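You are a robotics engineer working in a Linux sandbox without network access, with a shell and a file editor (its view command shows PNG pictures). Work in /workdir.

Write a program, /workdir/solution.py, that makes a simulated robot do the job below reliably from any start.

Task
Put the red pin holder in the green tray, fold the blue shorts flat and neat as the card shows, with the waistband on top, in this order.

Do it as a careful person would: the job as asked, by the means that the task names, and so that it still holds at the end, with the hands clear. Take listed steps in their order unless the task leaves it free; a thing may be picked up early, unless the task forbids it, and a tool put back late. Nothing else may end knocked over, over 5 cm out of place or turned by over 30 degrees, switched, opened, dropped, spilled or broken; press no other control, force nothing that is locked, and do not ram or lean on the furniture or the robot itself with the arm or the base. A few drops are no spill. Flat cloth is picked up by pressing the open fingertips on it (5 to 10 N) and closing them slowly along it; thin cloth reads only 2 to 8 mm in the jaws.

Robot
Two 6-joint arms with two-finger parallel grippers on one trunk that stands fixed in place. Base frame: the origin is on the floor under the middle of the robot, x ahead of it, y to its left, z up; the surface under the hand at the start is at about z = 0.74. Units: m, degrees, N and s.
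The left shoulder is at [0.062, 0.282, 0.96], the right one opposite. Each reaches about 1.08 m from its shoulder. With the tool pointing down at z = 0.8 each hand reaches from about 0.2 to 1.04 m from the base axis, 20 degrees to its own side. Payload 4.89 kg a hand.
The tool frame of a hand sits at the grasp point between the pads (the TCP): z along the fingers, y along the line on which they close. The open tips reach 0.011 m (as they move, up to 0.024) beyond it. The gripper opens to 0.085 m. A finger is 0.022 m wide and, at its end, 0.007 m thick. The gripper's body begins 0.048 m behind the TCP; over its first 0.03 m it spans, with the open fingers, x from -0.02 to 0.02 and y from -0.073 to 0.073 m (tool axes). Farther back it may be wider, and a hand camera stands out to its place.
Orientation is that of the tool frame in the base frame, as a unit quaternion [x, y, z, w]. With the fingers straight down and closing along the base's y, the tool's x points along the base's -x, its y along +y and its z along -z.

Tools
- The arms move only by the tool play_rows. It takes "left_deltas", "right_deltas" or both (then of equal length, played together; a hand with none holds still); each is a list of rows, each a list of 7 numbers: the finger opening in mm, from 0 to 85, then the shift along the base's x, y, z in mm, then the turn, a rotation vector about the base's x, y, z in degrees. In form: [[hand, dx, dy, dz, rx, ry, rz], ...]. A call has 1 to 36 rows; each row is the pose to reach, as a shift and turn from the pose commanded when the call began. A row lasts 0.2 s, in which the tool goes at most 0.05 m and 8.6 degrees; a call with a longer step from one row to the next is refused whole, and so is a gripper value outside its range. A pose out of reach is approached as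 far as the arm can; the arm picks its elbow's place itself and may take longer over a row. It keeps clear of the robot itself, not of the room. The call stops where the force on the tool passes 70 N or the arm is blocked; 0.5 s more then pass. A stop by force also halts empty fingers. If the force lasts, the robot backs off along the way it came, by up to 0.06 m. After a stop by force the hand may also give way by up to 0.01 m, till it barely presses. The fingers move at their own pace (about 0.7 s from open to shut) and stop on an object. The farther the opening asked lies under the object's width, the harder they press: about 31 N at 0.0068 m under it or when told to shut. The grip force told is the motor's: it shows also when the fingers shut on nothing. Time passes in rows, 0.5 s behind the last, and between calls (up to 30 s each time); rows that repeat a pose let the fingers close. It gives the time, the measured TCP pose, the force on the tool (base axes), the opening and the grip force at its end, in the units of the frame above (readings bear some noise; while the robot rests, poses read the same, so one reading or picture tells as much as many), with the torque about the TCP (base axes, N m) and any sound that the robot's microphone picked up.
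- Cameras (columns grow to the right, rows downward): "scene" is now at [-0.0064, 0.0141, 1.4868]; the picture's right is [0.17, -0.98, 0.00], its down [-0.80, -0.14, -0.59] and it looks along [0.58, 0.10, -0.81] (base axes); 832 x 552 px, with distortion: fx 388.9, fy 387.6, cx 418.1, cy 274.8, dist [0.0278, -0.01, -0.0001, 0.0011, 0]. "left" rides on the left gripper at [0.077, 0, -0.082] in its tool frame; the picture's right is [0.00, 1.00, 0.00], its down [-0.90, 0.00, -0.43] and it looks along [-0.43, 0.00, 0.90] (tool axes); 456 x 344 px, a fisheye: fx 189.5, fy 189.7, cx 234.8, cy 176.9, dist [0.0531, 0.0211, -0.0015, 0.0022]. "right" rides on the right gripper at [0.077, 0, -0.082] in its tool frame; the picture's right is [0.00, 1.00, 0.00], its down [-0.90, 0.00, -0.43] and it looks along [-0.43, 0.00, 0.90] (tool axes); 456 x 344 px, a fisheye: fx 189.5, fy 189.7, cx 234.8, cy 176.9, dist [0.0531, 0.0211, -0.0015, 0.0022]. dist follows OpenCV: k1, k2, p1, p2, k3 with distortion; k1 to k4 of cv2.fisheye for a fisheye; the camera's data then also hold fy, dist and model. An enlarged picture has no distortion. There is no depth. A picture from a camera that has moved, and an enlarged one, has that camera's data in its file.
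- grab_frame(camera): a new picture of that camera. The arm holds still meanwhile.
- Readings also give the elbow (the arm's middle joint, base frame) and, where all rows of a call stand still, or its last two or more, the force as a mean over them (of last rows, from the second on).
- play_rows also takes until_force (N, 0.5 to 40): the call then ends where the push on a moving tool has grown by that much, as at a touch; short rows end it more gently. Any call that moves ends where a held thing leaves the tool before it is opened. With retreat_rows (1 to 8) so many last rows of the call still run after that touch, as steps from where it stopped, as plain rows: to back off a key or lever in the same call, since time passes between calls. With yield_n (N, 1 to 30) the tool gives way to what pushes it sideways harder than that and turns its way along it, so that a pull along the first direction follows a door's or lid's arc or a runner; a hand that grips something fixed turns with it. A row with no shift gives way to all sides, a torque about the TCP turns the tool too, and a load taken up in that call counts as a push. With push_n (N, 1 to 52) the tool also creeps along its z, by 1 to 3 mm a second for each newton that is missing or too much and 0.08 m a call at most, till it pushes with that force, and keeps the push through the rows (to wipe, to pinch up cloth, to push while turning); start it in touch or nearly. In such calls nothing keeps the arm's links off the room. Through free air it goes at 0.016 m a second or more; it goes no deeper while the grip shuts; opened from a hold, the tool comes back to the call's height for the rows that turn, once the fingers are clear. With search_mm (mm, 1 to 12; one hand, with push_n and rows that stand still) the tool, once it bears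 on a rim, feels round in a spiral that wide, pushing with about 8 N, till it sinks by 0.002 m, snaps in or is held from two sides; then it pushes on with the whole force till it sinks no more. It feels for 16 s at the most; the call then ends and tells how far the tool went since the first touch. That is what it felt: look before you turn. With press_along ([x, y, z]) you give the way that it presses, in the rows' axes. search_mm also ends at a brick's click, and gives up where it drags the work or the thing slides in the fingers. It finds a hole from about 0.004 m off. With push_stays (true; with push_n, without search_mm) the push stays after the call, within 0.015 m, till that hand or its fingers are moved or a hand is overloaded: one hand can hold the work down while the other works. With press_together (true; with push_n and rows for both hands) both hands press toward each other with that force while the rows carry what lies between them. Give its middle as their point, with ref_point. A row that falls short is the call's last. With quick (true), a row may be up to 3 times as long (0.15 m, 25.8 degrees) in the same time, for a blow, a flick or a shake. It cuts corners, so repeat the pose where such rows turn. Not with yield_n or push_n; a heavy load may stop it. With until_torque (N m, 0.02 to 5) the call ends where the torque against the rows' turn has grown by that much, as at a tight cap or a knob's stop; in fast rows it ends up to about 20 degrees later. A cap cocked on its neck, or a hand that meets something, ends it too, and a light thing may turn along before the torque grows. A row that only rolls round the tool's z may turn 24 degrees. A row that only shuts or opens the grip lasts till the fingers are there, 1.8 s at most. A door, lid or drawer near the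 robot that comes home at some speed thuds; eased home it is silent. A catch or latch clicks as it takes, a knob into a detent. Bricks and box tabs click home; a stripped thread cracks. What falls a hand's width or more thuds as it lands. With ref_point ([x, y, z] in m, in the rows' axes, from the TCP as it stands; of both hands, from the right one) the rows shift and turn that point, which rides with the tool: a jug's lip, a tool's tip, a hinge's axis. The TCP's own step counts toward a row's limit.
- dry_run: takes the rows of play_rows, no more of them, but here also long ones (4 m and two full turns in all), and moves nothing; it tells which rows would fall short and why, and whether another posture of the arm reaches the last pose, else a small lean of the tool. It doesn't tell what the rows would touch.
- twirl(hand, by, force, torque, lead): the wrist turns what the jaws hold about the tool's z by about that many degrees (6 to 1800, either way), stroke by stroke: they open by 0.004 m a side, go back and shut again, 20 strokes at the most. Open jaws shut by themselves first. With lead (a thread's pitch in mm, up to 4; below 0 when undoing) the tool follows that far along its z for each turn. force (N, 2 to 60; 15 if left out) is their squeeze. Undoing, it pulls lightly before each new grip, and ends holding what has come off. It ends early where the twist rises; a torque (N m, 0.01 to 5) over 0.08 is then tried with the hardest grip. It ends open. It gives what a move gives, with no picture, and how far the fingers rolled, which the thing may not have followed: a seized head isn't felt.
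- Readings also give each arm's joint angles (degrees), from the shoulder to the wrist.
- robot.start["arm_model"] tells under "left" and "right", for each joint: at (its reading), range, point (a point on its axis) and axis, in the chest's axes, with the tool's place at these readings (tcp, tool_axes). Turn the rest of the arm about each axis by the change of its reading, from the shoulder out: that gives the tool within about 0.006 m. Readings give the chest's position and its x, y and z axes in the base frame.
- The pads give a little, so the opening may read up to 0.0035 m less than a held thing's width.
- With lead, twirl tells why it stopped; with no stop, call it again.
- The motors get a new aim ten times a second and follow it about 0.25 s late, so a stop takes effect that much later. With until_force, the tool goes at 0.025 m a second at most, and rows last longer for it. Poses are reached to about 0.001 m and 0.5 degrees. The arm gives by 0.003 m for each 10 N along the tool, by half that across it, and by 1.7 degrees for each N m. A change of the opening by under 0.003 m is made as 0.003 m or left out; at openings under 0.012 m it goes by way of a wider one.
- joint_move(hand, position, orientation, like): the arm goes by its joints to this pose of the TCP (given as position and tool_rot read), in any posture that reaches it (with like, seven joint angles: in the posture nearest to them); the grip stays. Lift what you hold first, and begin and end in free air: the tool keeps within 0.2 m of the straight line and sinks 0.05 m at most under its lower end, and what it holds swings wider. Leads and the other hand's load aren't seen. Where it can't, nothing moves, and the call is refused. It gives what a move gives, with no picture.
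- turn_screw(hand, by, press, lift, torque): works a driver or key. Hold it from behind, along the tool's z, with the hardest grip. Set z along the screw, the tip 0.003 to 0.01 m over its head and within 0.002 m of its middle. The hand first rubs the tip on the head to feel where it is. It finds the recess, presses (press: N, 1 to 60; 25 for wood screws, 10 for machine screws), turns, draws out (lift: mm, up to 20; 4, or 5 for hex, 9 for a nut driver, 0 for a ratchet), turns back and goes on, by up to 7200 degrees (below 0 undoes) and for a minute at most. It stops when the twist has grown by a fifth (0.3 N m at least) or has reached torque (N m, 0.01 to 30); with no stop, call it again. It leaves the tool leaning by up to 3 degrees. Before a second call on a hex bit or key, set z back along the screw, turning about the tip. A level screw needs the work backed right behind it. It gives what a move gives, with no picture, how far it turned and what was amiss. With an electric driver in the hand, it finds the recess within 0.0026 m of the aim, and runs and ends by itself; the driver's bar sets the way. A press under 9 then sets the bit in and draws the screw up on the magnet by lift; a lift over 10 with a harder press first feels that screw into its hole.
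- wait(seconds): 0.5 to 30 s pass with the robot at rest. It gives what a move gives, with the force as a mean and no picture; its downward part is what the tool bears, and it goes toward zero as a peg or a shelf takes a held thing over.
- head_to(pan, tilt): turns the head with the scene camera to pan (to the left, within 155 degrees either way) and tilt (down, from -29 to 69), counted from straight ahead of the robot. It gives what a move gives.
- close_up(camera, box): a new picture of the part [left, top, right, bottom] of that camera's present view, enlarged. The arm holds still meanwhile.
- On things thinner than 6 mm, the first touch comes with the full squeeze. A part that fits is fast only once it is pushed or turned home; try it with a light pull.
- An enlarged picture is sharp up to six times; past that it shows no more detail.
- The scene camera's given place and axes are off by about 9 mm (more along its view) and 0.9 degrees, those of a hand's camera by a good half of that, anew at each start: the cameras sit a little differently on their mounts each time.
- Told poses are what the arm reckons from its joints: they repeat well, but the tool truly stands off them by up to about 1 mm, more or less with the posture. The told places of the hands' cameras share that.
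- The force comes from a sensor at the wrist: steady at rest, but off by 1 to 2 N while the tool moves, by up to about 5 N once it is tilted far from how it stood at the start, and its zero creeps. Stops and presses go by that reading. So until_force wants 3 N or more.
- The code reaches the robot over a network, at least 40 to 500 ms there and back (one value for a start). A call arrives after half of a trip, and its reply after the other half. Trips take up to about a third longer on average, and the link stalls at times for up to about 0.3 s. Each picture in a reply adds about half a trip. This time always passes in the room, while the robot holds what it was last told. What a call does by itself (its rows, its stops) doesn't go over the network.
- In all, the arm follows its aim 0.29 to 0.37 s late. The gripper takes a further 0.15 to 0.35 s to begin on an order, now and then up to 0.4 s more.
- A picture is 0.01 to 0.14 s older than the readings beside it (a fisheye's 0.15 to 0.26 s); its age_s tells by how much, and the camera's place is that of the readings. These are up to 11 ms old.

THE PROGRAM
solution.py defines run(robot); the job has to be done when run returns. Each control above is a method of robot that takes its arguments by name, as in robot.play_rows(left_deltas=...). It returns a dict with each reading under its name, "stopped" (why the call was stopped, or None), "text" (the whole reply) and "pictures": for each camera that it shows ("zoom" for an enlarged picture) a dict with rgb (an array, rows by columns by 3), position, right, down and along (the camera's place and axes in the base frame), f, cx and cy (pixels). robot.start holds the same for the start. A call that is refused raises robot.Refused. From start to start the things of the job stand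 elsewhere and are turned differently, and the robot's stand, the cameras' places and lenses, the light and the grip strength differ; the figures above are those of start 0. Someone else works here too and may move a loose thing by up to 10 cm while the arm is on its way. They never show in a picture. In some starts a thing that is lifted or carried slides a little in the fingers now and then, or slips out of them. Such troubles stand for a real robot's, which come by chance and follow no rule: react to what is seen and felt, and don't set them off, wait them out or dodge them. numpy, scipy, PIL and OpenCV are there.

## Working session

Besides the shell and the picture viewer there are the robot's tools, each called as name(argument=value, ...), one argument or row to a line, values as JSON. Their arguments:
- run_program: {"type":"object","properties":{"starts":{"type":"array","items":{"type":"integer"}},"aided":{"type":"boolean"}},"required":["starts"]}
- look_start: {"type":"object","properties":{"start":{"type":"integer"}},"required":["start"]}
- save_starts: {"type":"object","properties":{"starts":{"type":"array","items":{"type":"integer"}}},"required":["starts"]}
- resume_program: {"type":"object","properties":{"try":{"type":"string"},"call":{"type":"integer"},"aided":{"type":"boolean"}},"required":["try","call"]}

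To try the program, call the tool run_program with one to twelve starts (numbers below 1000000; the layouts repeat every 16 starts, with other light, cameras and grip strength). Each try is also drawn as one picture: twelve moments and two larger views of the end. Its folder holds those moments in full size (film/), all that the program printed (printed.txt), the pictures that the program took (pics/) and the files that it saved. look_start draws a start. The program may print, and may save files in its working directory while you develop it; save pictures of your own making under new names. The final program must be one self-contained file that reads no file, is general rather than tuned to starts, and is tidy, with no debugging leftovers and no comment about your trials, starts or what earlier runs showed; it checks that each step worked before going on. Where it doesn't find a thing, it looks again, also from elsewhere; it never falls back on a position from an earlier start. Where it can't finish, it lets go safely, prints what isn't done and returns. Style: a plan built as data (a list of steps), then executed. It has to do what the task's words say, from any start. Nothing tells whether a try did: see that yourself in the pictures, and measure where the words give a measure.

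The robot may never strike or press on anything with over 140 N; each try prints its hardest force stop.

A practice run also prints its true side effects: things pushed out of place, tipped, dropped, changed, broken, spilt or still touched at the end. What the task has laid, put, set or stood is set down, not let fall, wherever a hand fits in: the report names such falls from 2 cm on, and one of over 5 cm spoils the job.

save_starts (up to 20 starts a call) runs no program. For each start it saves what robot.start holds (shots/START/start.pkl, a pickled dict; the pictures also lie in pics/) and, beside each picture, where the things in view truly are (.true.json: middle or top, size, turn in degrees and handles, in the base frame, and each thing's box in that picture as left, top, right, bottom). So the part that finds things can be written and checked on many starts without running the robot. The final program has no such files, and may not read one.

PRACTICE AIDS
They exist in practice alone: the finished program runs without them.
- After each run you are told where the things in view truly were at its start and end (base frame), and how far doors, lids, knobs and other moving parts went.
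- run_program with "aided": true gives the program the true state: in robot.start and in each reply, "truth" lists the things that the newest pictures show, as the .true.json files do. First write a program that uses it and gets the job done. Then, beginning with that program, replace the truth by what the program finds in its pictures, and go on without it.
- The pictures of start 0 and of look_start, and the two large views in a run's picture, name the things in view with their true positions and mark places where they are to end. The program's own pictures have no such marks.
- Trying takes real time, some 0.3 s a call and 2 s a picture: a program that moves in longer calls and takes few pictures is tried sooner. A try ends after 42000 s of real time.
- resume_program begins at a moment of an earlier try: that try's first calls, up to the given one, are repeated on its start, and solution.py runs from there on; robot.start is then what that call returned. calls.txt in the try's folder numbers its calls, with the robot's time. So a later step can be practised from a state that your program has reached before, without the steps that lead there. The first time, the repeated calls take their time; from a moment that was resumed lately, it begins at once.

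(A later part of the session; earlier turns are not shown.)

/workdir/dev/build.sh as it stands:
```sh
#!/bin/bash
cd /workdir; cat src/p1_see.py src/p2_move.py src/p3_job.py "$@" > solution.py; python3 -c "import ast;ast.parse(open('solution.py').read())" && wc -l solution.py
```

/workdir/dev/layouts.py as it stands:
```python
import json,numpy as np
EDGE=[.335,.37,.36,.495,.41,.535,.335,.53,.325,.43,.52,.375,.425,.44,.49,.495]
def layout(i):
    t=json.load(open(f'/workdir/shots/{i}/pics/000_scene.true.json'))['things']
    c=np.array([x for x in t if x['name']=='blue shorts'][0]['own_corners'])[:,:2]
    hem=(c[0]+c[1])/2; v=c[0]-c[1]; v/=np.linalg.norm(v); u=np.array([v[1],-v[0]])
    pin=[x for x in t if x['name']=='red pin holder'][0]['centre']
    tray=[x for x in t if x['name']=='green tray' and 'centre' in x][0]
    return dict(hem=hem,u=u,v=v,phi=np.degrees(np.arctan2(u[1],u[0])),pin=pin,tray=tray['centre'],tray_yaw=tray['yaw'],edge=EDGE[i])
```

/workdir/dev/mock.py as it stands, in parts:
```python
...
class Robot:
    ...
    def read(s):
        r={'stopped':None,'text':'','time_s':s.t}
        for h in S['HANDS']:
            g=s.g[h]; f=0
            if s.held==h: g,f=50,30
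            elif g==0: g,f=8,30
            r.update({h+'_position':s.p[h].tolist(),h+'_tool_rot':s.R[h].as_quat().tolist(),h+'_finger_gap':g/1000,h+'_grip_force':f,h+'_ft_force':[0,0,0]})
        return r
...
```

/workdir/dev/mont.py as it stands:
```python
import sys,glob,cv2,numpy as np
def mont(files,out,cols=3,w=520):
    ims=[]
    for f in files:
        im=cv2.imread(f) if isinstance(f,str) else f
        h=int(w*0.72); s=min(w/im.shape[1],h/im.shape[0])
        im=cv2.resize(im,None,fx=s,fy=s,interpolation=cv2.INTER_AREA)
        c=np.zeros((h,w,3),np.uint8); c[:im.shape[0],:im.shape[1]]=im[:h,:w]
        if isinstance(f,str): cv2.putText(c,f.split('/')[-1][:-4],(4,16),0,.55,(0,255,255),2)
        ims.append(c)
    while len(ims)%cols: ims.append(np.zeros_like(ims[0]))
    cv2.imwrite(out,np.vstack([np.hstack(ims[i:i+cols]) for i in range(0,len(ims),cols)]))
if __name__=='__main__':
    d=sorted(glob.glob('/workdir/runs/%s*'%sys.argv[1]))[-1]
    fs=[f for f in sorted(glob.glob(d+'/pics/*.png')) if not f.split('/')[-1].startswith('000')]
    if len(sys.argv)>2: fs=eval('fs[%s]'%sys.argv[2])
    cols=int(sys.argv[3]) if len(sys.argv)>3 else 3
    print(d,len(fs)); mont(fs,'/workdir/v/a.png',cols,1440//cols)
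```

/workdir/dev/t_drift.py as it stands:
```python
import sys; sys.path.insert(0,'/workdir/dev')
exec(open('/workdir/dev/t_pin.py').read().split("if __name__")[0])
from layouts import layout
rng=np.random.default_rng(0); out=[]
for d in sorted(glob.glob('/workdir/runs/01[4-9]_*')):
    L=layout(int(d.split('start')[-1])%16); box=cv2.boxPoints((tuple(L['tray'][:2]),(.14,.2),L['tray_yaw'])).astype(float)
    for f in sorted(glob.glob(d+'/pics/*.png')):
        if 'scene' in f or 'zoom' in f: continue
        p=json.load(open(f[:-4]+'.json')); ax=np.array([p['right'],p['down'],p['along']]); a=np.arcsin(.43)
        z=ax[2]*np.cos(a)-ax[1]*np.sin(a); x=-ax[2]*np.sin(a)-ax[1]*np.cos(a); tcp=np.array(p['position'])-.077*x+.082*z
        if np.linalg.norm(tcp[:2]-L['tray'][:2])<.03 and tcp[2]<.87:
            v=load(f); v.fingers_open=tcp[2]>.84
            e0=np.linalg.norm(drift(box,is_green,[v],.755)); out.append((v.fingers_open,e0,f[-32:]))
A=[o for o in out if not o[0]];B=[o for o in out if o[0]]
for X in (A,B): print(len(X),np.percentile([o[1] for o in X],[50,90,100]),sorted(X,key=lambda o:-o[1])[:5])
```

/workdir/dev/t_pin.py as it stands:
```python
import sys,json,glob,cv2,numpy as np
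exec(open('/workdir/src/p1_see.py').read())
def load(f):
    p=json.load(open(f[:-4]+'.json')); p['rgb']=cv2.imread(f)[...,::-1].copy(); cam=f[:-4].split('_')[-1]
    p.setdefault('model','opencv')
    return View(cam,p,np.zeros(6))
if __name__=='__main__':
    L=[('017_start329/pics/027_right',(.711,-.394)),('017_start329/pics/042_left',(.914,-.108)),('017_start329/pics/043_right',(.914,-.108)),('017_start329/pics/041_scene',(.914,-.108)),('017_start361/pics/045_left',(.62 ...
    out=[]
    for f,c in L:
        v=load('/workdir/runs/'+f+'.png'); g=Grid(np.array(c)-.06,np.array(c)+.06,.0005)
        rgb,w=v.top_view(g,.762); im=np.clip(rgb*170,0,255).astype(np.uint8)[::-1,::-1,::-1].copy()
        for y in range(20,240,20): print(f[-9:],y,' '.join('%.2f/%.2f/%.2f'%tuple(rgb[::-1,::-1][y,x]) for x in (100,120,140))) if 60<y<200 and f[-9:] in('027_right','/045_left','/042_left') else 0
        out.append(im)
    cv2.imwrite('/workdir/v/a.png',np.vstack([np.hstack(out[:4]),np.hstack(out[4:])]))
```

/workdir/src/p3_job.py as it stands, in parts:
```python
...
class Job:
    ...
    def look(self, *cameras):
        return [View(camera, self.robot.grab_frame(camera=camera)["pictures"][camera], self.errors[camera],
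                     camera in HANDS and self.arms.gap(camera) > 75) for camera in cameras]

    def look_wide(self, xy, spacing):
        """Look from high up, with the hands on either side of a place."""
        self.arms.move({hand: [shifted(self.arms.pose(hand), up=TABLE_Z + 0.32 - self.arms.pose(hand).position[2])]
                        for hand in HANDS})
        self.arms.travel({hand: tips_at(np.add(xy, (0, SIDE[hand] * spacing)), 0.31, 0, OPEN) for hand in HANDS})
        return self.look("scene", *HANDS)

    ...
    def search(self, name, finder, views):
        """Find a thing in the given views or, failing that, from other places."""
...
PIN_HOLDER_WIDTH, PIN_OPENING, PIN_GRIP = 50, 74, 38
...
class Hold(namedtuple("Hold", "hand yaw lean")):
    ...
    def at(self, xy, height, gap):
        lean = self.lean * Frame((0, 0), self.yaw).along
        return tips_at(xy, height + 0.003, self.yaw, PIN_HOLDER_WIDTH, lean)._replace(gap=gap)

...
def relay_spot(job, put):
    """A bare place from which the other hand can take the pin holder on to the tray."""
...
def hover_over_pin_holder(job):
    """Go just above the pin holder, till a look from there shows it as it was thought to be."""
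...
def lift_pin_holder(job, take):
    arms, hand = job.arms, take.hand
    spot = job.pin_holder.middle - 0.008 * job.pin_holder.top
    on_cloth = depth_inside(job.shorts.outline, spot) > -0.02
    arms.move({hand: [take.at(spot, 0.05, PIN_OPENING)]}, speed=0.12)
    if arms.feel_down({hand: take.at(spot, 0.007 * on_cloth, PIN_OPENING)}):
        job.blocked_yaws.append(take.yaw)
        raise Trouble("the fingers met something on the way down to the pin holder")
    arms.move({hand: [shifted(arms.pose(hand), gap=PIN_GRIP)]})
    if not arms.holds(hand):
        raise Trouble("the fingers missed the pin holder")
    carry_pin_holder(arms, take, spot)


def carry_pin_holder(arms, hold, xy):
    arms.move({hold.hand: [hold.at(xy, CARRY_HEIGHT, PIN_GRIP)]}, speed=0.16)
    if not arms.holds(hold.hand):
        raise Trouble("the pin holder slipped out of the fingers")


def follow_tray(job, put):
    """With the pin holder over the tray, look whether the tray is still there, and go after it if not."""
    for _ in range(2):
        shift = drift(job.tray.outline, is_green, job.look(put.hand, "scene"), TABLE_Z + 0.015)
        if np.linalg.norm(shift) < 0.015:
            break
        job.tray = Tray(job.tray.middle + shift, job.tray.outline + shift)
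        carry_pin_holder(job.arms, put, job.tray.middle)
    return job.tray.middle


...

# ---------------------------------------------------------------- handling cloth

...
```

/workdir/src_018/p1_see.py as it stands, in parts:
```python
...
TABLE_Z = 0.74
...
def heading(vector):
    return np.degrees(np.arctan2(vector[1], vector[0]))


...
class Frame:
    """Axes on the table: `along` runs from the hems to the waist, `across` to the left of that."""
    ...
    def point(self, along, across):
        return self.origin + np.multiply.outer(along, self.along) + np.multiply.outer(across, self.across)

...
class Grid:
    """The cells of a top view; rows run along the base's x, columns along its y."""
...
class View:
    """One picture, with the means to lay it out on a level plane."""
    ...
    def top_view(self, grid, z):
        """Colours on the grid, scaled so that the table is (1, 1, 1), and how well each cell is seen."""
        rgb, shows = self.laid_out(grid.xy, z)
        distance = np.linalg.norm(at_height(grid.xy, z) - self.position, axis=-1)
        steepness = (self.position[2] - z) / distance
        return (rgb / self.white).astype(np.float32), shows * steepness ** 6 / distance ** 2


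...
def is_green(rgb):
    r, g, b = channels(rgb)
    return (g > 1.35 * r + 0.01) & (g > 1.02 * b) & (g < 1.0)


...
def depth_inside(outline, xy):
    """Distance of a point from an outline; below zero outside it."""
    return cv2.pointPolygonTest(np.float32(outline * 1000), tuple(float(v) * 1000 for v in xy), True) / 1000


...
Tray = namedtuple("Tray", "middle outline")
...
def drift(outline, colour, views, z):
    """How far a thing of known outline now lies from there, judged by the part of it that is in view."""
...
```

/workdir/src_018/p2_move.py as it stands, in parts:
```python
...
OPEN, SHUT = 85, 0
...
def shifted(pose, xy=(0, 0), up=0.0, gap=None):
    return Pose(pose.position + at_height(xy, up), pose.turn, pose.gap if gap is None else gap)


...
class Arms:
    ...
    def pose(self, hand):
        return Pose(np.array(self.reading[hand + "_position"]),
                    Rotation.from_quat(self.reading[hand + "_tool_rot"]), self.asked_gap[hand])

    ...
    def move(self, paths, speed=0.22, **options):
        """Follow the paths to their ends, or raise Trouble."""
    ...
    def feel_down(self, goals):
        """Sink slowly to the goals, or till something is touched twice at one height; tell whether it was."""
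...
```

```bash
cd /workdir && cat > /tmp/d.py <<'E'
import sys,glob; sys.path.insert(0,'/workdir/dev')
from mont import mont
exec(open('/workdir/dev/t_pin.py').read().split("if __name__")[0])
from layouts import layout
fs=['runs/015_start197/pics/036_left.png','runs/018_start413/pics/019_left.png','runs/014_start149/pics/033_left.png','runs/016_start163/pics/040_left.png']
ims=list(fs)
for f in fs:
    L=layout(int(f.split('start')[1].split('/')[0])%16); c=np.array(L['tray'][:2]); box=cv2.boxPoints((tuple(c),(.14,.2),L['tray_yaw'])).astype(float)
    g=Grid(c-.2,c+.2,.001)
    v=load(f); v.fingers_open='163' in f
    rgb,w=v.top_view(g,.755); im=np.clip(rgb*170,0,255).astype(np.uint8)[...,::-1].copy()
    im[rgb.max(-1)>.5]=(255,200,200); im[is_green(rgb)]=(0,255,0); im[w<=0]=0
    cv2.polylines(im,[np.int32((box-g.low)[:,::-1]*1000)],True,(0,0,255),1)
    ims.append(im[::-1,::-1].copy())
mont(ims,'v/a.png',4,400)
E
python3 /tmp/d.py
```

```text
(no output)
```

View /workdir/v/a.png

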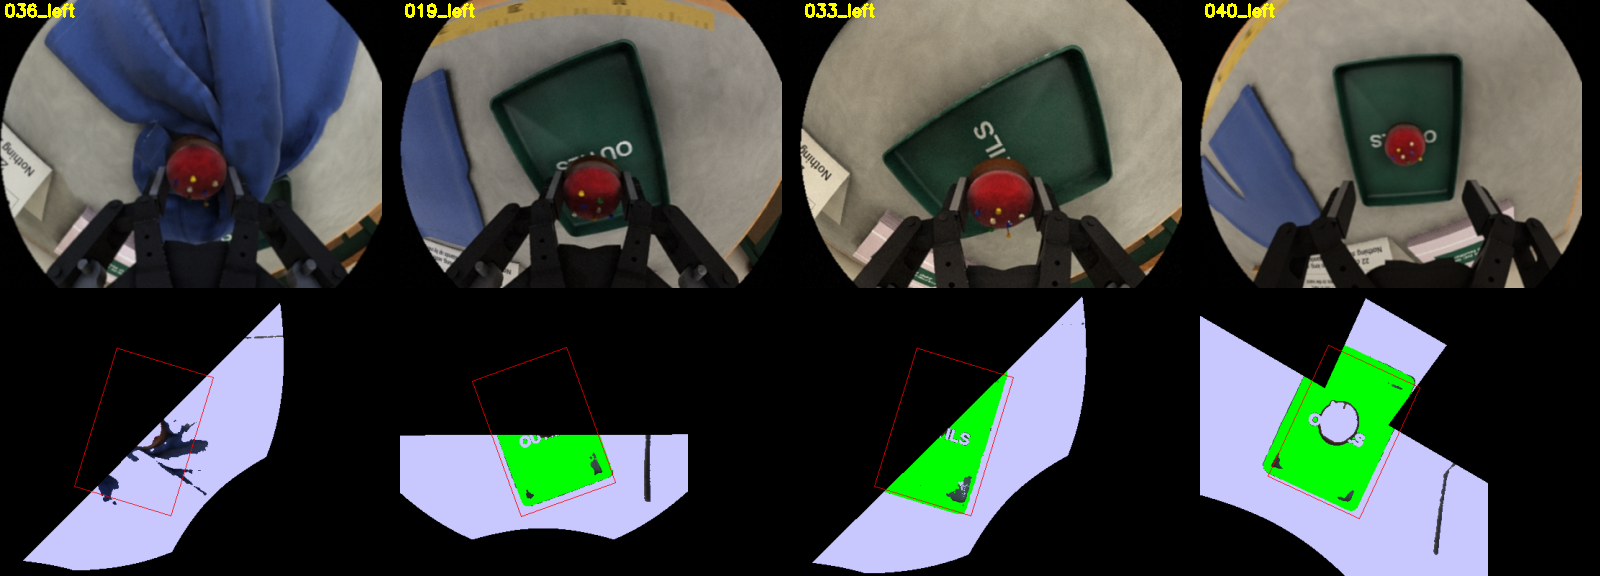

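```bash
cd /workdir && python3 - <<'E'
p='src/p3_job.py'; s=open(p).read()
a=s.index('def follow_tray'); b=s.index('# ---------------------------------------------------------------- handling cloth')
s=s[:a]+'''def track_tray(job, views):
    """Take note if these close views show the tray elsewhere than it was; tell whether they do."""
    shift = drift(job.tray.outline, is_green, views, TABLE_Z + 0.02)
    if np.linalg.norm(shift) < 0.02:
        return False
    job.tray = Tray(job.tray.middle + shift, job.tray.outline + shift)
    return True


def move_pin_holder(job):
    """Set the pin holder in the tray or, where one hand cannot do that, within the other hand's reach."""
    take, put, direct = hover_over_pin_holder(job)
    arms, hand, goal = job.arms, take.hand, job.tray.middle if direct else relay_spot(job, put)
    lift_pin_holder(job, take)
    carry_pin_holder(arms, put, goal)
    if direct and track_tray(job, job.look(hand)):
        goal = job.tray.middle
        carry_pin_holder(arms, put, goal)
    arms.feel_down({hand: put.at(goal, -0.002, PIN_GRIP)})
    arms.move({hand: [shifted(arms.pose(hand), gap=PIN_OPENING), put.at(goal, 0.05, PIN_OPENING),
                      put.at(goal, 0.09, OPEN)]}, speed=0.12)
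    views = job.look(hand, "scene")
    if direct:
        track_tray(job, views[:1])
    job.pin_holder = job.search("pin holder", find_pin_holder, views)


def find_pin_holder_again(job):
    views = job.look_wide(job.shorts.middle, 0.3)
    job.tray = job.search("tray", find_tray, views)
    job.pin_holder = job.search("pin holder", find_pin_holder, views)


def pin_holder_in_tray(job):
    """Whether it is inside the rim, and upright unless it lies so near the rim that no finger fits beside it."""
    (centre, top), rim = job.pin_holder, job.tray.outline
    fingers = Frame(centre, heading(top)).point(0, np.array([-0.044, 0.044]))
    to_be_righted = top.any() and min(depth_inside(rim, finger) for finger in fingers) > 0.012
    return depth_inside(rim, centre) > 0.02 and not to_be_righted


'''+s[b:]
s=s.replace("job.pin_holder.middle - 0.008 * job.pin_holder.top","job.pin_holder.middle - 0.005 * job.pin_holder.top")
open(p,'w').write(s)
E
sed -i 's/\[v\],.755/[v],.76/' dev/t_drift.py; python3 dev/t_drift.py | cut -c1-400
cat > dev/t_drift2.py <<'E'
import sys; sys.path.insert(0,'/workdir/dev')
exec(open('/workdir/dev/t_pin.py').read().split("if __name__")[0])
out=[]; rng=np.random.default_rng(0)
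for d in sorted(glob.glob('/workdir/runs/01[4568]_*')):
    g={s['step'][:4]:s for s in map(json.loads,open(d+'/steps.jsonl'))}
    if 'pres' not in g: continue
    fs=[f for f in sorted(glob.glob(d+'/pics/*.png')) if 'scene' not in f and 'zoom' not in f]
    pairs=[(a,b) for a,b in zip(fs,fs[1:]) if 'left' in a and 'right' in b and int(b.split('/')[-1][:3])==int(a.split('/')[-1][:3])+1 and json.load(open(a[:-4]+'.json'))['position'][2]<.96]
    for (a,b),k in zip(pairs[::-1],('lay ','brin','put ')):
        vs=[]
        for f in (a,b):
            v=load(f); vs.append(View(v.camera,v.picture,np.array(g[k]['errors'][v.camera]),False))
        o=np.array(g[k]['outline']); e=np.linalg.norm(drift(o,is_blue,vs,.748))
        t=rng.uniform(0,6.28); sh=rng.uniform(.04,.1)*np.array([np.cos(t),np.sin(t)])
        out.append((k,e,np.linalg.norm(drift(o+sh,is_blue,vs,.748)),a[-32:]))
for k in ('put ','brin','lay '):
    X=[o for o in out if o[0]==k]; print(k,len(X),np.percentile([o[1] for o in X],[50,90,100]).round(3),'shifted min',np.sort([o[2] for o in X])[:4].round(3),max(X,key=lambda o:o[1])[3])
E
python3 dev/t_drift2.py
```

```text
68 [0.00682843 0.012      0.09303763] [(np.False_, np.float64(0.09303762679690405), 's/015_start197/pics/036_left.png'), (np.False_, np.float64(0.01649242250247064), 's/018_start413/pics/019_left.png'), (np.False_, np.float64(0.014422205101855958), 's/016_start163/pics/035_left.png'), (np.False_, np.float64(0.012649110640673518), 's/014_start149/pics/033_left.png'), (np.False_, np.float64(0.012649
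66 [0.004      0.00894427 0.01131371] [(np.True_, np.float64(0.01131370849898476), 's/014_start149/pics/038_left.png'), (np.True_, np.float64(0.01131370849898476), 's/016_start163/pics/040_left.png'), (np.True_, np.float64(0.01131370849898476), '/019_start489/pics/041_right.png'), (np.True_, np.float64(0.00894427190999916), 's/014_start146/pics/039_left.png'), (np.True_, np.float64(0.0089442719099
put  31 [0.004 0.006 0.084] shifted min [0.039 0.043 0.043 0.045] s/014_start154/pics/067_left.png
brin 44 [0.004 0.025 0.091] shifted min [0.016 0.033 0.037 0.038] s/015_start186/pics/041_left.png
lay  46 [0.004 0.065 0.17 ] shifted min [0.038 0.041 0.041 0.042] s/015_start160/pics/031_left.png
```

```bash
cd /workdir; ls; wc -l src/*.py; cat dev/build.sh
```

```text
dev
pics
runs
shots
solution.py
src
src_014
src_018
start0
v
  389 src/p1_see.py
  191 src/p2_move.py
  527 src/p3_job.py
 1107 total
#!/bin/bash
cd /workdir; cat src/p1_see.py src/p2_move.py src/p3_job.py "$@" > solution.py; python3 -c "import ast;ast.parse(open('solution.py').read())" && wc -l solution.py
```

```bash
cd /workdir; cat src/p1_see.py
```

```text
"""Put the red pin holder in the green tray, then fold the blue shorts as the card shows.

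Lengths are in metres and angles in degrees; finger openings are in millimetres.
"""
import itertools
from collections import namedtuple

import cv2
import numpy as np
from scipy import ndimage
from scipy.optimize import least_squares
from scipy.spatial import cKDTree
from scipy.spatial.distance import cdist
from scipy.spatial.transform import Rotation

HANDS = ("left", "right")
SIDE = {"left": 1, "right": -1}
UP = np.array([0.0, 0.0, 1.0])
TABLE_Z = 0.74


class Trouble(Exception):
    """A step did not come out as it should."""


# ---------------------------------------------------------------- plane geometry

def unit(vector):
    return np.asarray(vector, float) / np.linalg.norm(vector)


def heading(vector):
    return np.degrees(np.arctan2(vector[1], vector[0]))


def at_height(xy, z):
    xy = np.asarray(xy, float)
    return np.concatenate([xy, np.full(xy.shape[:-1] + (1,), z)], -1)


class Frame:
    """Axes on the table: `along` runs from the hems to the waist, `across` to the left of that."""

    def __init__(self, origin, angle):
        self.origin, self.angle = np.asarray(origin, float), angle
        self.along = np.array([np.cos(np.radians(angle)), np.sin(np.radians(angle))])
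        self.across = np.array([-self.along[1], self.along[0]])

    def point(self, along, across):
        return self.origin + np.multiply.outer(along, self.along) + np.multiply.outer(across, self.across)

    def local(self, xy):
        offset = np.asarray(xy) - self.origin
        return np.stack([offset @ self.along, offset @ self.across], -1)


class Grid:
    """The cells of a top view; rows run along the base's x, columns along its y."""

    def __init__(self, low, high, cell):
        self.low, self.cell = np.asarray(low, float), cell
        counts = np.round((np.asarray(high) - self.low) / cell).astype(int)
        self.xy = self.low + cell * np.moveaxis(np.indices(counts), 0, -1)

    def contour_xy(self, contour):
        return self.low + self.cell * contour.reshape(-1, 2)[:, ::-1]

    def sample(self, image, xy):
        index = np.moveaxis((np.asarray(xy) - self.low) / self.cell, -1, 0)
        return ndimage.map_coordinates(image.astype(np.float32), index, order=1)


WORK_AREA = Grid((0.15, -0.9), (1.25, 0.9), 0.0025)


# ---------------------------------------------------------------- cameras

def mounted(picture, error):
    """Place and axes of a camera, put right by its mounting error (shift and turn, in its own axes)."""
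    axes = np.array([picture["right"], picture["down"], picture["along"]], float)
    position = np.asarray(picture["position"], float) + error[:3] @ axes
    return position, Rotation.from_rotvec(error[3:]).as_matrix().T @ axes


class View:
    """One picture, with the means to lay it out on a level plane."""

    def __init__(self, camera, picture, error, fingers_open=True):
        self.camera, self.picture, self.fingers_open = camera, picture, fingers_open
        self.position, self.axes = mounted(picture, error)
        self.white = self.table_colour()

    def pixels(self, points):
        """Where points show in the picture, and whether they do (a hand's own fingers hide some)."""
        picture, k = self.picture, self.picture["dist"]
        x, y, z = np.moveaxis((points - self.position) @ self.axes.T, -1, 0)
        if picture["model"] == "fisheye":
            radius = np.hypot(x, y) + 1e-9
            angle = np.arctan2(radius, z)
            scale = angle * np.polyval([k[3], k[2], k[1], k[0], 1], angle ** 2) / radius
            a, b = x * scale, y * scale
            shows = (angle < 1.08) & (y < (0.12 if self.fingers_open else 0.06) * z)
            if self.fingers_open:
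                shows |= (abs(x) < 0.24 * z) & (y > 0) & (y < 0.55 * z)
        else:
            a, b = x / np.maximum(z, 1e-3), y / np.maximum(z, 1e-3)
            square = np.minimum(a * a + b * b, 4.0)
            shows = square < 4.0
            scale = np.polyval([k[4], k[1], k[0], 1], square)
            a, b = (a * scale + 2 * k[2] * a * b + k[3] * (square + 2 * a * a),
                    b * scale + 2 * k[3] * a * b + k[2] * (square + 2 * b * b))
        column, row = picture["f"] * a + picture["cx"], picture["fy"] * b + picture["cy"]
        height, width = picture["rgb"].shape[:2]
        shows &= (column > 2) & (column < width - 3) & (row > 2) & (row < height - 3)
        return column.astype(np.float32), row.astype(np.float32), shows

    def laid_out(self, xy, z):
        column, row, shows = self.pixels(at_height(xy, z))
        return cv2.remap(self.picture["rgb"].astype(np.float32), column, row, cv2.INTER_LINEAR), shows

    def table_colour(self):
        rgb, shows = self.laid_out(WORK_AREA.xy[::2, ::2], TABLE_Z)
        grey = shows & (rgb.min(-1) > 0.66 * rgb.max(-1)) & (rgb.min(-1) > 45)
        return np.median(rgb[grey], axis=0) if grey.sum() > 50 else np.full(3, 128.0)

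    def top_view(self, grid, z):
        """Colours on the grid, scaled so that the table is (1, 1, 1), and how well each cell is seen."""
        rgb, shows = self.laid_out(grid.xy, z)
        distance = np.linalg.norm(at_height(grid.xy, z) - self.position, axis=-1)
        steepness = (self.position[2] - z) / distance
        return (rgb / self.white).astype(np.float32), shows * steepness ** 6 / distance ** 2


def merged_top_view(views, grid, z):
    tops = [view.top_view(grid, z) for view in views]
    total = sum(weight for _, weight in tops)
    rgb = sum(rgb * weight[..., None] for rgb, weight in tops) / (total[..., None] + 1e-12)
    return rgb.astype(np.float32), total > 0


# ---------------------------------------------------------------- finding things

def channels(rgb):
    return np.moveaxis(cv2.GaussianBlur(rgb, (0, 0), 1.0), -1, 0)


def is_blue(rgb):
    r, g, b = channels(rgb)
    return (b - (r + g) / 2 > 0.13 * (r + g + b) + 0.02) & (b - g > 0.55 * (b - r))


def is_red(rgb):
    r, g, b = channels(rgb)
    return (r > 2.0 * g + 0.05) & (r > 1.6 * b) & (g - b < 0.12 * r)


def is_brown(rgb):
    r, g, b = channels(rgb)
    return (r > 1.3 * g) & (r > 1.6 * b) & (r > 0.08) & (r < 0.8)


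def is_green(rgb):
    r, g, b = channels(rgb)
    return (g > 1.35 * r + 0.01) & (g > 1.02 * b) & (g < 1.0)


def is_orange(rgb):
    r, g, b = channels(rgb)
    return (r > 1.2 * g) & (r > 1.5 * b) & (g > b)


def is_bare_table(rgb):
    colours = channels(rgb)
    return (colours.min(0) > 0.82 * colours.max(0)) & (colours.min(0) > 0.5) & (colours.max(0) < 1.5)


def blobs(mask, grid, closing):
    """The outer contours of a mask, after gaps up to `closing` wide have been filled."""
    size = 2 * int(closing / grid.cell / 2) + 1
    kernel = cv2.getStructuringElement(cv2.MORPH_ELLIPSE, (size, size))
    closed = cv2.morphologyEx(mask.astype(np.uint8), cv2.MORPH_CLOSE, kernel)
    contours = cv2.findContours(closed, cv2.RETR_EXTERNAL, cv2.CHAIN_APPROX_NONE)[0]
    return [grid.contour_xy(contour) for contour in contours if len(contour) > 12]


def area(outline):
    return cv2.contourArea(np.float32(outline))


def hull(outline):
    return cv2.convexHull(np.float32(outline))[:, 0].astype(float)


def middle(outline):
    moments = cv2.moments(np.float32(outline * 1000))
    return np.array([moments["m10"], moments["m01"]]) / moments["m00"] / 1000


def depth_inside(outline, xy):
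    """Distance of a point from an outline; below zero outside it."""
    return cv2.pointPolygonTest(np.float32(outline * 1000), tuple(float(v) * 1000 for v in xy), True) / 1000


def normals(outline, span=4):
    tangent = np.roll(outline, -span, 0) - np.roll(outline, span, 0)
    tangent /= np.linalg.norm(tangent, axis=1, keepdims=True) + 1e-12
    turn = np.sign(cv2.contourArea(np.float32(outline), True))
    return turn * np.stack([tangent[:, 1], -tangent[:, 0]], 1)


# `top` is the way that the cushion points if the holder lies on its side; it is zero while the holder stands.
PinHolder = namedtuple("PinHolder", "middle top")


def find_pin_holder(views):
    """The small red cushion on its brown foot, from the view that sees it best."""
    found = []
    for view in views:
        rgb, weight = view.top_view(WORK_AREA, TABLE_Z + 0.022)
        red, brown = is_red(rgb) & (weight > 0), is_brown(rgb) & (weight > 0)
        for outline in blobs(red, WORK_AREA, 0.012) + blobs(red | brown, WORK_AREA, 0.012):
            short, long = sorted(cv2.minAreaRect(np.float32(outline))[1])
            slant = (outline.mean(0) - view.position[:2]) / (view.position[2] - TABLE_Z)
            if not (0.028 < short < 0.06 and long < 0.04 + 0.035 * np.hypot(1, np.linalg.norm(slant))):
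                continue
            centre = middle(hull(outline))
            cushion = WORK_AREA.xy[red & (np.linalg.norm(WORK_AREA.xy - centre, axis=-1) < 0.6 * long)]
            if len(cushion) > 3 and area(hull(cushion)) > 1e-5:
                seen_well = WORK_AREA.sample(weight, outline + 0.004 * normals(outline)).min()
                top = middle(hull(cushion)) - centre
                lying = seen_well > 2 and np.linalg.norm(top - 0.0025 * slant) > 0.004
                found.append((seen_well * (1 + lying), PinHolder(centre, unit(top) if lying else np.zeros(2))))
    return max(found, key=lambda item: item[0])[1] if found else None


Tray = namedtuple("Tray", "middle outline")


def find_tray(views):
    """The green rectangle of a tray's size that has table round it."""
    found = []
    for view in views:
        rgb, weight = view.top_view(WORK_AREA, TABLE_Z + 0.015)
        table = is_bare_table(rgb)
        for outline in blobs(is_green(rgb) & (weight > 0), WORK_AREA, 0.02):
            box = cv2.minAreaRect(np.float32(outline))
            short, long = sorted(box[1])
            if 0.11 < short < 0.19 and 0.17 < long < 0.26 and area(outline) > 0.65 * short * long:
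                if WORK_AREA.sample(table, outline + 0.025 * normals(outline)).mean() > 0.4:
                    seen_well = np.percentile(WORK_AREA.sample(weight, outline + 0.005 * normals(outline)), 15)
                    found.append((seen_well, Tray(np.array(box[0]), cv2.boxPoints(box).astype(float))))
    return max(found, key=lambda item: item[0])[1] if found else None


def find_table_edge(views, shorts):
    """The x at which the table's orange front edge ends, in front of the shorts."""
    rgb, seen = merged_top_view(views, WORK_AREA, TABLE_Z)
    x, y = WORK_AREA.xy[:, 0, 0], WORK_AREA.xy[0, :, 1]
    columns = (y > shorts[:, 1].min() - 0.1) & (y < shorts[:, 1].max() + 0.1)
    share = (is_orange(rgb) & seen)[:, columns].sum(1) / np.maximum(seen[:, columns].sum(1), 40)
    rows = np.flatnonzero((share > 0.35) & (x < shorts[:, 0].min() + 0.05))
    return x[rows.max()] if len(rows) else shorts[:, 0].min() - 0.02


def locate_cloth(views):
    """The rough middle of the largest blue patch."""
    rgb, seen = merged_top_view(views, WORK_AREA, TABLE_Z)
    patches = [p for p in blobs(is_blue(rgb) & seen, WORK_AREA, 0.01) if 0.02 < area(p) < 0.25]
    return middle(max(patches, key=area)) if patches else None


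def trace_cloth(views, near, z):
    """The cloth's outline, set on the steepest change of colour, and which of its points are really seen."""
    grid = Grid(np.asarray(near) - 0.36, np.asarray(near) + 0.36, 0.0015)
    rgb, seen = merged_top_view(views, grid, z)
    patches = blobs(is_blue(rgb) & seen, grid, 0.005)
    if not patches:
        return None, None
    outline = max(patches, key=area)
    outward = normals(outline)
    steps = np.linspace(-0.006, 0.006, 13)
    r, g, b = channels(rgb)
    profile = grid.sample(b - (r + g) / 2, outline[:, None] + steps[:, None] * outward[:, None])
    fall = np.maximum(-np.gradient(profile, axis=1), 0) ** 2 + 1e-12
    shift = ndimage.gaussian_filter1d(fall @ steps / fall.sum(1), 2, mode="wrap")
    outside = outline + 0.009 * outward
    really_seen = (grid.sample(seen, outside) > 0.99) & (grid.sample(g, outside) > 0.3)
    return outline + shift[:, None] * outward, really_seen


def drift(outline, colour, views, z):
    """How far a thing of known outline now lies from there, judged by the part of it that is in view."""
    grid = Grid(outline.min(0) - 0.12, outline.max(0) + 0.12, 0.004)
    rgb, seen = merged_top_view(views, grid, z)
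    evidence = np.float32(seen * np.where(colour(rgb), 1, -1 * (rgb.max(-1) > 0.5)))
    corners = np.int32(np.round((outline - grid.low) / grid.cell)[:, ::-1])
    shape = cv2.fillPoly(np.zeros_like(evidence), [corners], 1.0)[30:-30, 30:-30]
    fit = cv2.matchTemplate(evidence, shape, cv2.TM_CCORR)
    shifts = (np.moveaxis(np.indices(fit.shape), 0, -1) - 30).reshape(-1, 2)
    return grid.cell * shifts[np.argmax(fit.ravel() - 3 * np.linalg.norm(shifts, axis=1))]


def mounting_errors(views, near):
    """The mounting error of each camera that makes all views agree on the flat cloth's outline."""
    z = TABLE_Z + 0.004
    cameras = sorted({view.camera for view in views})
    traces = []
    for view in views:
        outline, seen = trace_cloth([view], near, z)
        if outline is not None and seen.sum() > 100:
            rays = (at_height(outline[seen], z) - view.position) @ view.axes.T
            traces.append((view, rays, normals(outline)[seen]))
    usual = np.concatenate([np.repeat([0.006, 0.011] if c == "scene" else [0.0035, 0.006], 3) for c in cameras])

    def outlines(scaled):
        errors = dict(zip(cameras, (scaled * usual).reshape(-1, 6)))
        for view, rays, _ in traces:
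            position, axes = mounted(view.picture, errors[view.camera])
            rays = rays @ axes
            yield position[:2] + rays[:, :2] * (z - position[2]) / rays[:, 2:]

    def misfits(scaled, matches):
        points = list(outlines(scaled))
        return np.concatenate([((points[i][a] - points[j][b]) * traces[j][2][b]).sum(1) * weight
                               for i, j, a, b, weight in matches] + [scaled * 0.002])

    scaled = np.zeros(len(usual))
    for reach in (0.04, 0.015, 0.008):
        points, matches = list(outlines(scaled)), []
        for i, j in itertools.combinations(range(len(traces)), 2):
            a = np.arange(0, len(points[i]), 5)
            distance, b = cKDTree(points[j]).query(points[i][a])
            good = (distance < reach) & ((traces[i][2][a] * traces[j][2][b]).sum(1) > 0.9)
            weight = 0.2 if "scene" in (traces[i][0].camera, traces[j][0].camera) else 1.0
            matches.append((i, j, a[good], b[good], weight))
        scaled = least_squares(misfits, scaled, args=(matches,), loss="soft_l1", f_scale=0.001, max_nfev=12).x
    return dict(zip(cameras, (scaled * usual).reshape(-1, 6)))


def square_angle(outline, angle):
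    """The direction, near the given one, in which the two ends of the cloth face."""
    for spread in (20, 8):
        off = (heading(normals(outline, 12).T) - angle + 90) % 180 - 90
        angle += np.median(off[abs(off) < spread]) if (abs(off) < spread).any() else 0
    return angle


class Cloth:
    """An outline of the shorts, spread or folded, in their own frame."""

    def __init__(self, outline, frame):
        self.outline, self.frame = outline, frame
        self.points = frame.local(outline)
        self.low, self.high = np.percentile(self.points, [1, 99], axis=0)
        self.length, self.width = self.high - self.low
        self.centre = (self.low + self.high) / 2
        self.middle = frame.point(*self.centre)
        self.area = area(outline)

    def edge(self, axis, sign, at):
        """How far the cloth reaches along an axis (0 or 1), where the other coordinate is `at`."""
        band = self.points[abs(self.points[:, 1 - axis] - at) < 0.008, axis]
        if not len(band):
            raise Trouble("the shorts have no edge where one should be")
        return np.median(band[sign * band > (sign * band).max() - 0.008])

    def end(self, sign, across):
        return self.edge(0, sign, across)

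    def side(self, sign, along):
        return self.edge(1, sign, along)


def spread_shorts(outline):
    """Spread shorts in a frame whose origin lies between the hems; the gap between the legs tells which end."""
    around = hull(outline)
    crotch = max(outline[::3], key=lambda point: depth_inside(around, point))
    mouth = [p for p in outline if np.linalg.norm(p - crotch) < 0.1]
    frame = Frame(crotch, heading(middle(outline) - np.mean(mouth, axis=0)))
    for band in (0.04, 0.012):
        local = frame.local(outline)
        ends = local[(abs(local[:, 1]) > 0.06) & (abs(local[:, 1]) < 0.2) & (local[:, 0] < -0.03)]
        hems = np.concatenate([leg[leg[:, 0] < leg[:, 0].min() + band]
                               for leg in (ends[ends[:, 1] > 0], ends[ends[:, 1] < 0]) if len(leg)] or [ends])
        if len(hems) < 50:
            raise Trouble("the shorts do not lie spread out")
        frame = Frame(crotch, frame.angle - np.degrees(np.arctan(np.polyfit(hems[:, 1], hems[:, 0], 1)[0])))
    cloth = Cloth(outline, frame)
    return Cloth(outline, Frame(frame.point(cloth.low[0], cloth.centre[1]), frame.angle))
```

```bash
cd /workdir; cat src/p2_move.py
```

```text
# ---------------------------------------------------------------- poses

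Pose = namedtuple("Pose", "position turn gap")
OPEN, SHUT = 85, 0


def other(hand):
    return HANDS[hand == "left"]


def tips_at(xy, height, yaw, gap, lean=(0, 0)):
    """Fingertips over xy, their lowest edge `height` above the table, swung by `lean` (degrees toward x and y)."""
    turn = (Rotation.from_rotvec([lean[1], -lean[0], 0], degrees=True)
            * Rotation.from_euler("yz", [180, yaw], degrees=True))
    x, y, z = turn.as_matrix().T
    tips_beyond_tcp = (np.sqrt(57.2 ** 2 - (gap / 2 - 5.3) ** 2) - 32.6) / 1000
    dip = 0.011 * abs(x[2]) + (gap / 2000 + 0.007) * abs(y[2])
    return Pose(at_height(xy, TABLE_Z + height + dip) - tips_beyond_tcp * z, turn, gap)


def shifted(pose, xy=(0, 0), up=0.0, gap=None):
    return Pose(pose.position + at_height(xy, up), pose.turn, pose.gap if gap is None else gap)


def between(a, b, share):
    swing = Rotation.from_rotvec(share * (b.turn * a.turn.inv()).as_rotvec())
    return Pose(a.position + share * (b.position - a.position), swing * a.turn, b.gap)


def arch(a, b, rise, count):
    """Poses on an arch from a to b, halfway between a gable and a half ellipse, slower at both ends."""
    poses = []
    for time in np.linspace(0, 1, count + 1)[1:]:
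        share = time / 2 + (1 - np.cos(np.pi * time)) / 4
        off_centre = min(abs(2 * share - 1), 1)
        poses.append(shifted(between(a, b, share), up=rise * (1 - off_centre + np.sqrt(1 - off_centre ** 2)) / 2))
    return poses


PARKED = {hand: tips_at((0.42, 0.64 * SIDE[hand]), 0.3, 0, OPEN) for hand in HANDS}
WAYS_ASIDE = [(0.06, 0.0, 0.02), (0.06, 0.1, 0.02), (0.03, 0.25, 0.04)]      # back, outward and up


# ---------------------------------------------------------------- what the arms can reach

def arm_shape(hand, pose):
    """The reach that an arm has to spare at a pose, and balls (middles, radii) that fill its links."""
    side, (x, y, z) = SIDE[hand], pose.turn.as_matrix().T
    shoulder = np.array([0.06, 0.42 * side, 0.96])
    wrist = pose.position - 0.242 * z
    span = (wrist - shoulder)[:2]
    pan = np.arctan2(span[1], span[0]) + side * np.arcsin(min(1, 0.127 / np.linalg.norm(span)))
    ahead = np.array([np.cos(pan), np.sin(pan), 0])
    inward = side * np.cross(ahead, UP)
    last_link = side * unit(np.cross(inward, z))
    knuckle = wrist - 0.1 * last_link
    forearm_end = knuckle - 0.127 * inward
    out, high = (forearm_end - shoulder) @ ahead, forearm_end[2] - shoulder[2]
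    stretch = np.hypot(out, high)
    raised = np.arctan2(high, out) + np.arccos(min(1, (0.425 ** 2 + stretch ** 2 - 0.392 ** 2) / (0.85 * stretch)))
    elbow = shoulder + 0.425 * (np.cos(raised) * ahead + np.sin(raised) * UP)
    links = [(shoulder + 0.138 * inward, elbow + 0.138 * inward, 0.06),
             (elbow - 0.03 * inward, elbow + 0.15 * inward, 0.065),
             (elbow, forearm_end, 0.045),
             (forearm_end - 0.03 * inward, knuckle, 0.045),
             (knuckle - 0.04 * last_link, wrist, 0.045),
             (wrist - 0.04 * z, wrist + 0.15 * z, 0.045),
             (wrist + 0.16 * z, wrist + 0.16 * z + 0.08 * x, 0.028),
             (wrist + 0.19 * z - 0.03 * y, wrist + 0.19 * z + 0.03 * y, 0.025)]
    shares = np.linspace(0, 1, 12)[:, None]
    return (0.817 - stretch, np.concatenate([a + shares * (b - a) for a, b, _ in links]),
            np.repeat([radius for _, _, radius in links], len(shares)))


def margin(poses):
    """The least of both arms' spare reach and of the room between them."""
    (spare_a, balls_a, radii_a), (spare_b, balls_b, radii_b) = (arm_shape(hand, poses[hand]) for hand in HANDS)
    return min(spare_a, spare_b, (cdist(balls_a, balls_b) - radii_a[:, None] - radii_b).min())


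def feasible(paths):
    """Whether the hands can follow these paths together; one without a path stays parked."""
    return all(margin({**PARKED, **dict(zip(paths, poses))}) > 0.009 for poses in zip(*paths.values()))


# ---------------------------------------------------------------- moving

class Arms:
    """Both arms, moved through lists of poses."""

    def __init__(self, robot):
        self.robot, self.reading = robot, robot.start
        self.asked_gap = {hand: min(OPEN, self.gap(hand)) for hand in HANDS}

    def pose(self, hand):
        return Pose(np.array(self.reading[hand + "_position"]),
                    Rotation.from_quat(self.reading[hand + "_tool_rot"]), self.asked_gap[hand])

    def gap(self, hand):
        return 1000 * self.reading[hand + "_finger_gap"]

    def holds(self, hand):
        return self.gap(hand) > self.asked_gap[hand] + 1.2

    def thickness_held(self, hand):
        """The opening, plus what cloth gives under the first few newtons of the grip."""
        return self.gap(hand) + min(self.reading[hand + "_grip_force"], 12) / 10

    def play(self, rows, **options):
        """Play one pose a row, in as many calls as that takes; tell why it stopped, if it did."""
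        count = len(next(iter(rows.values())))
        for part in np.array_split(np.arange(count), -(-count // 36)):
            deltas = {}
            for hand, poses in rows.items():
                now = self.pose(hand)
                deltas[hand + "_deltas"] = [
                    [float(pose.gap), *(1000 * (pose.position - now.position)).tolist(),
                     *(pose.turn * now.turn.inv()).as_rotvec(degrees=True).tolist()]
                    for pose in (poses[i] for i in part)]
            self.reading = self.robot.play_rows(**deltas, **options)
            self.asked_gap.update({hand: poses[part[-1]].gap for hand, poses in rows.items()})
            if self.reading["stopped"]:
                return self.reading["stopped"]
        return None

    def rows_through(self, paths, speed):
        """Cut paths of equally many poses into rows that the hands play in step."""
        rows, last = {hand: [] for hand in paths}, {hand: self.pose(hand) for hand in paths}
        for poses in zip(*paths.values()):
            goal = dict(zip(paths, poses))
            count = max(max(np.linalg.norm(goal[hand].position - last[hand].position) / (0.2 * speed),
                            np.degrees((goal[hand].turn * last[hand].turn.inv()).magnitude()) / 7.8) for hand in paths)
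            count = max(1, int(np.ceil(count)))
            for hand in paths:
                rows[hand] += [between(last[hand], goal[hand], (i + 1) / count) for i in range(count)]
            last = goal
        return rows

    def move(self, paths, speed=0.22, **options):
        """Follow the paths to their ends, or raise Trouble."""
        stopped = self.play(self.rows_through(paths, speed), **options)
        if stopped:
            raise Trouble(f"a move was stopped ({stopped})")
        for hand, poses in paths.items():
            if np.linalg.norm((self.pose(hand).position - poses[-1].position)[:2]) > 0.012:
                raise Trouble(f"the {hand} hand fell short of its goal")

    def feel_down(self, goals):
        """Sink slowly to the goals, or till something is touched twice at one height; tell whether it was."""
        for attempt in range(4):
            heights = [self.pose(hand).position[2] for hand in goals]
            if not self.play(self.rows_through({hand: [goal] for hand, goal in goals.items()}, 0.025), until_force=8):
                return False
            now = [self.pose(hand).position[2] for hand in goals]
            if all(z < goal.position[2] + 0.009 for z, goal in zip(now, goals.values())):
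                return False
            if attempt and np.allclose(heights, now, atol=0.003):
                break
        return True

    def travel(self, goals):
        """Go through free air, together or with one hand making way, whichever keeps the arms apart."""
        start = {hand: self.pose(hand) for hand in HANDS}
        end = {**start, **goals}
        routes = [[start, end]] + [[start, {**start, hand: end[hand]}, end] for hand in HANDS]
        for hand, (back, out, up) in itertools.product(HANDS, WAYS_ASIDE):
            aside = shifted(end[hand], (-back, out * SIDE[hand]), up)
            routes.append([start, {**end, hand: aside}, end])
            routes.append([start, {**start, hand: aside}, {**end, hand: aside}, end])

        def room(route):
            return min(margin({hand: between(a[hand], b[hand], share) for hand in HANDS})
                       for a, b in zip(route, route[1:]) for share in np.linspace(0.1, 1, 10))

        enough = min(0.015, margin(start), margin(end)) - 0.002
        route = next((route for route in routes if room(route) > enough), None) or max(routes, key=room)
        self.move({hand: [stage[hand] for stage in route[1:]] for hand in HANDS})

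    def let_go(self):
        """Set down whatever is held, open the fingers and lift them clear of the table."""
        holding = [hand for hand in HANDS if self.holds(hand)]
        if holding:
            self.feel_down({hand: shifted(self.pose(hand), up=TABLE_Z + 0.024 - self.pose(hand).position[2])
                            for hand in holding})
        paths = {}
        for hand in HANDS:
            opened = shifted(self.pose(hand), gap=min(OPEN, self.gap(hand) + 20))
            paths[hand] = [opened, shifted(opened, up=max(0, TABLE_Z + 0.09 - opened.position[2]))]
        self.play(self.rows_through(paths, 0.1))
```

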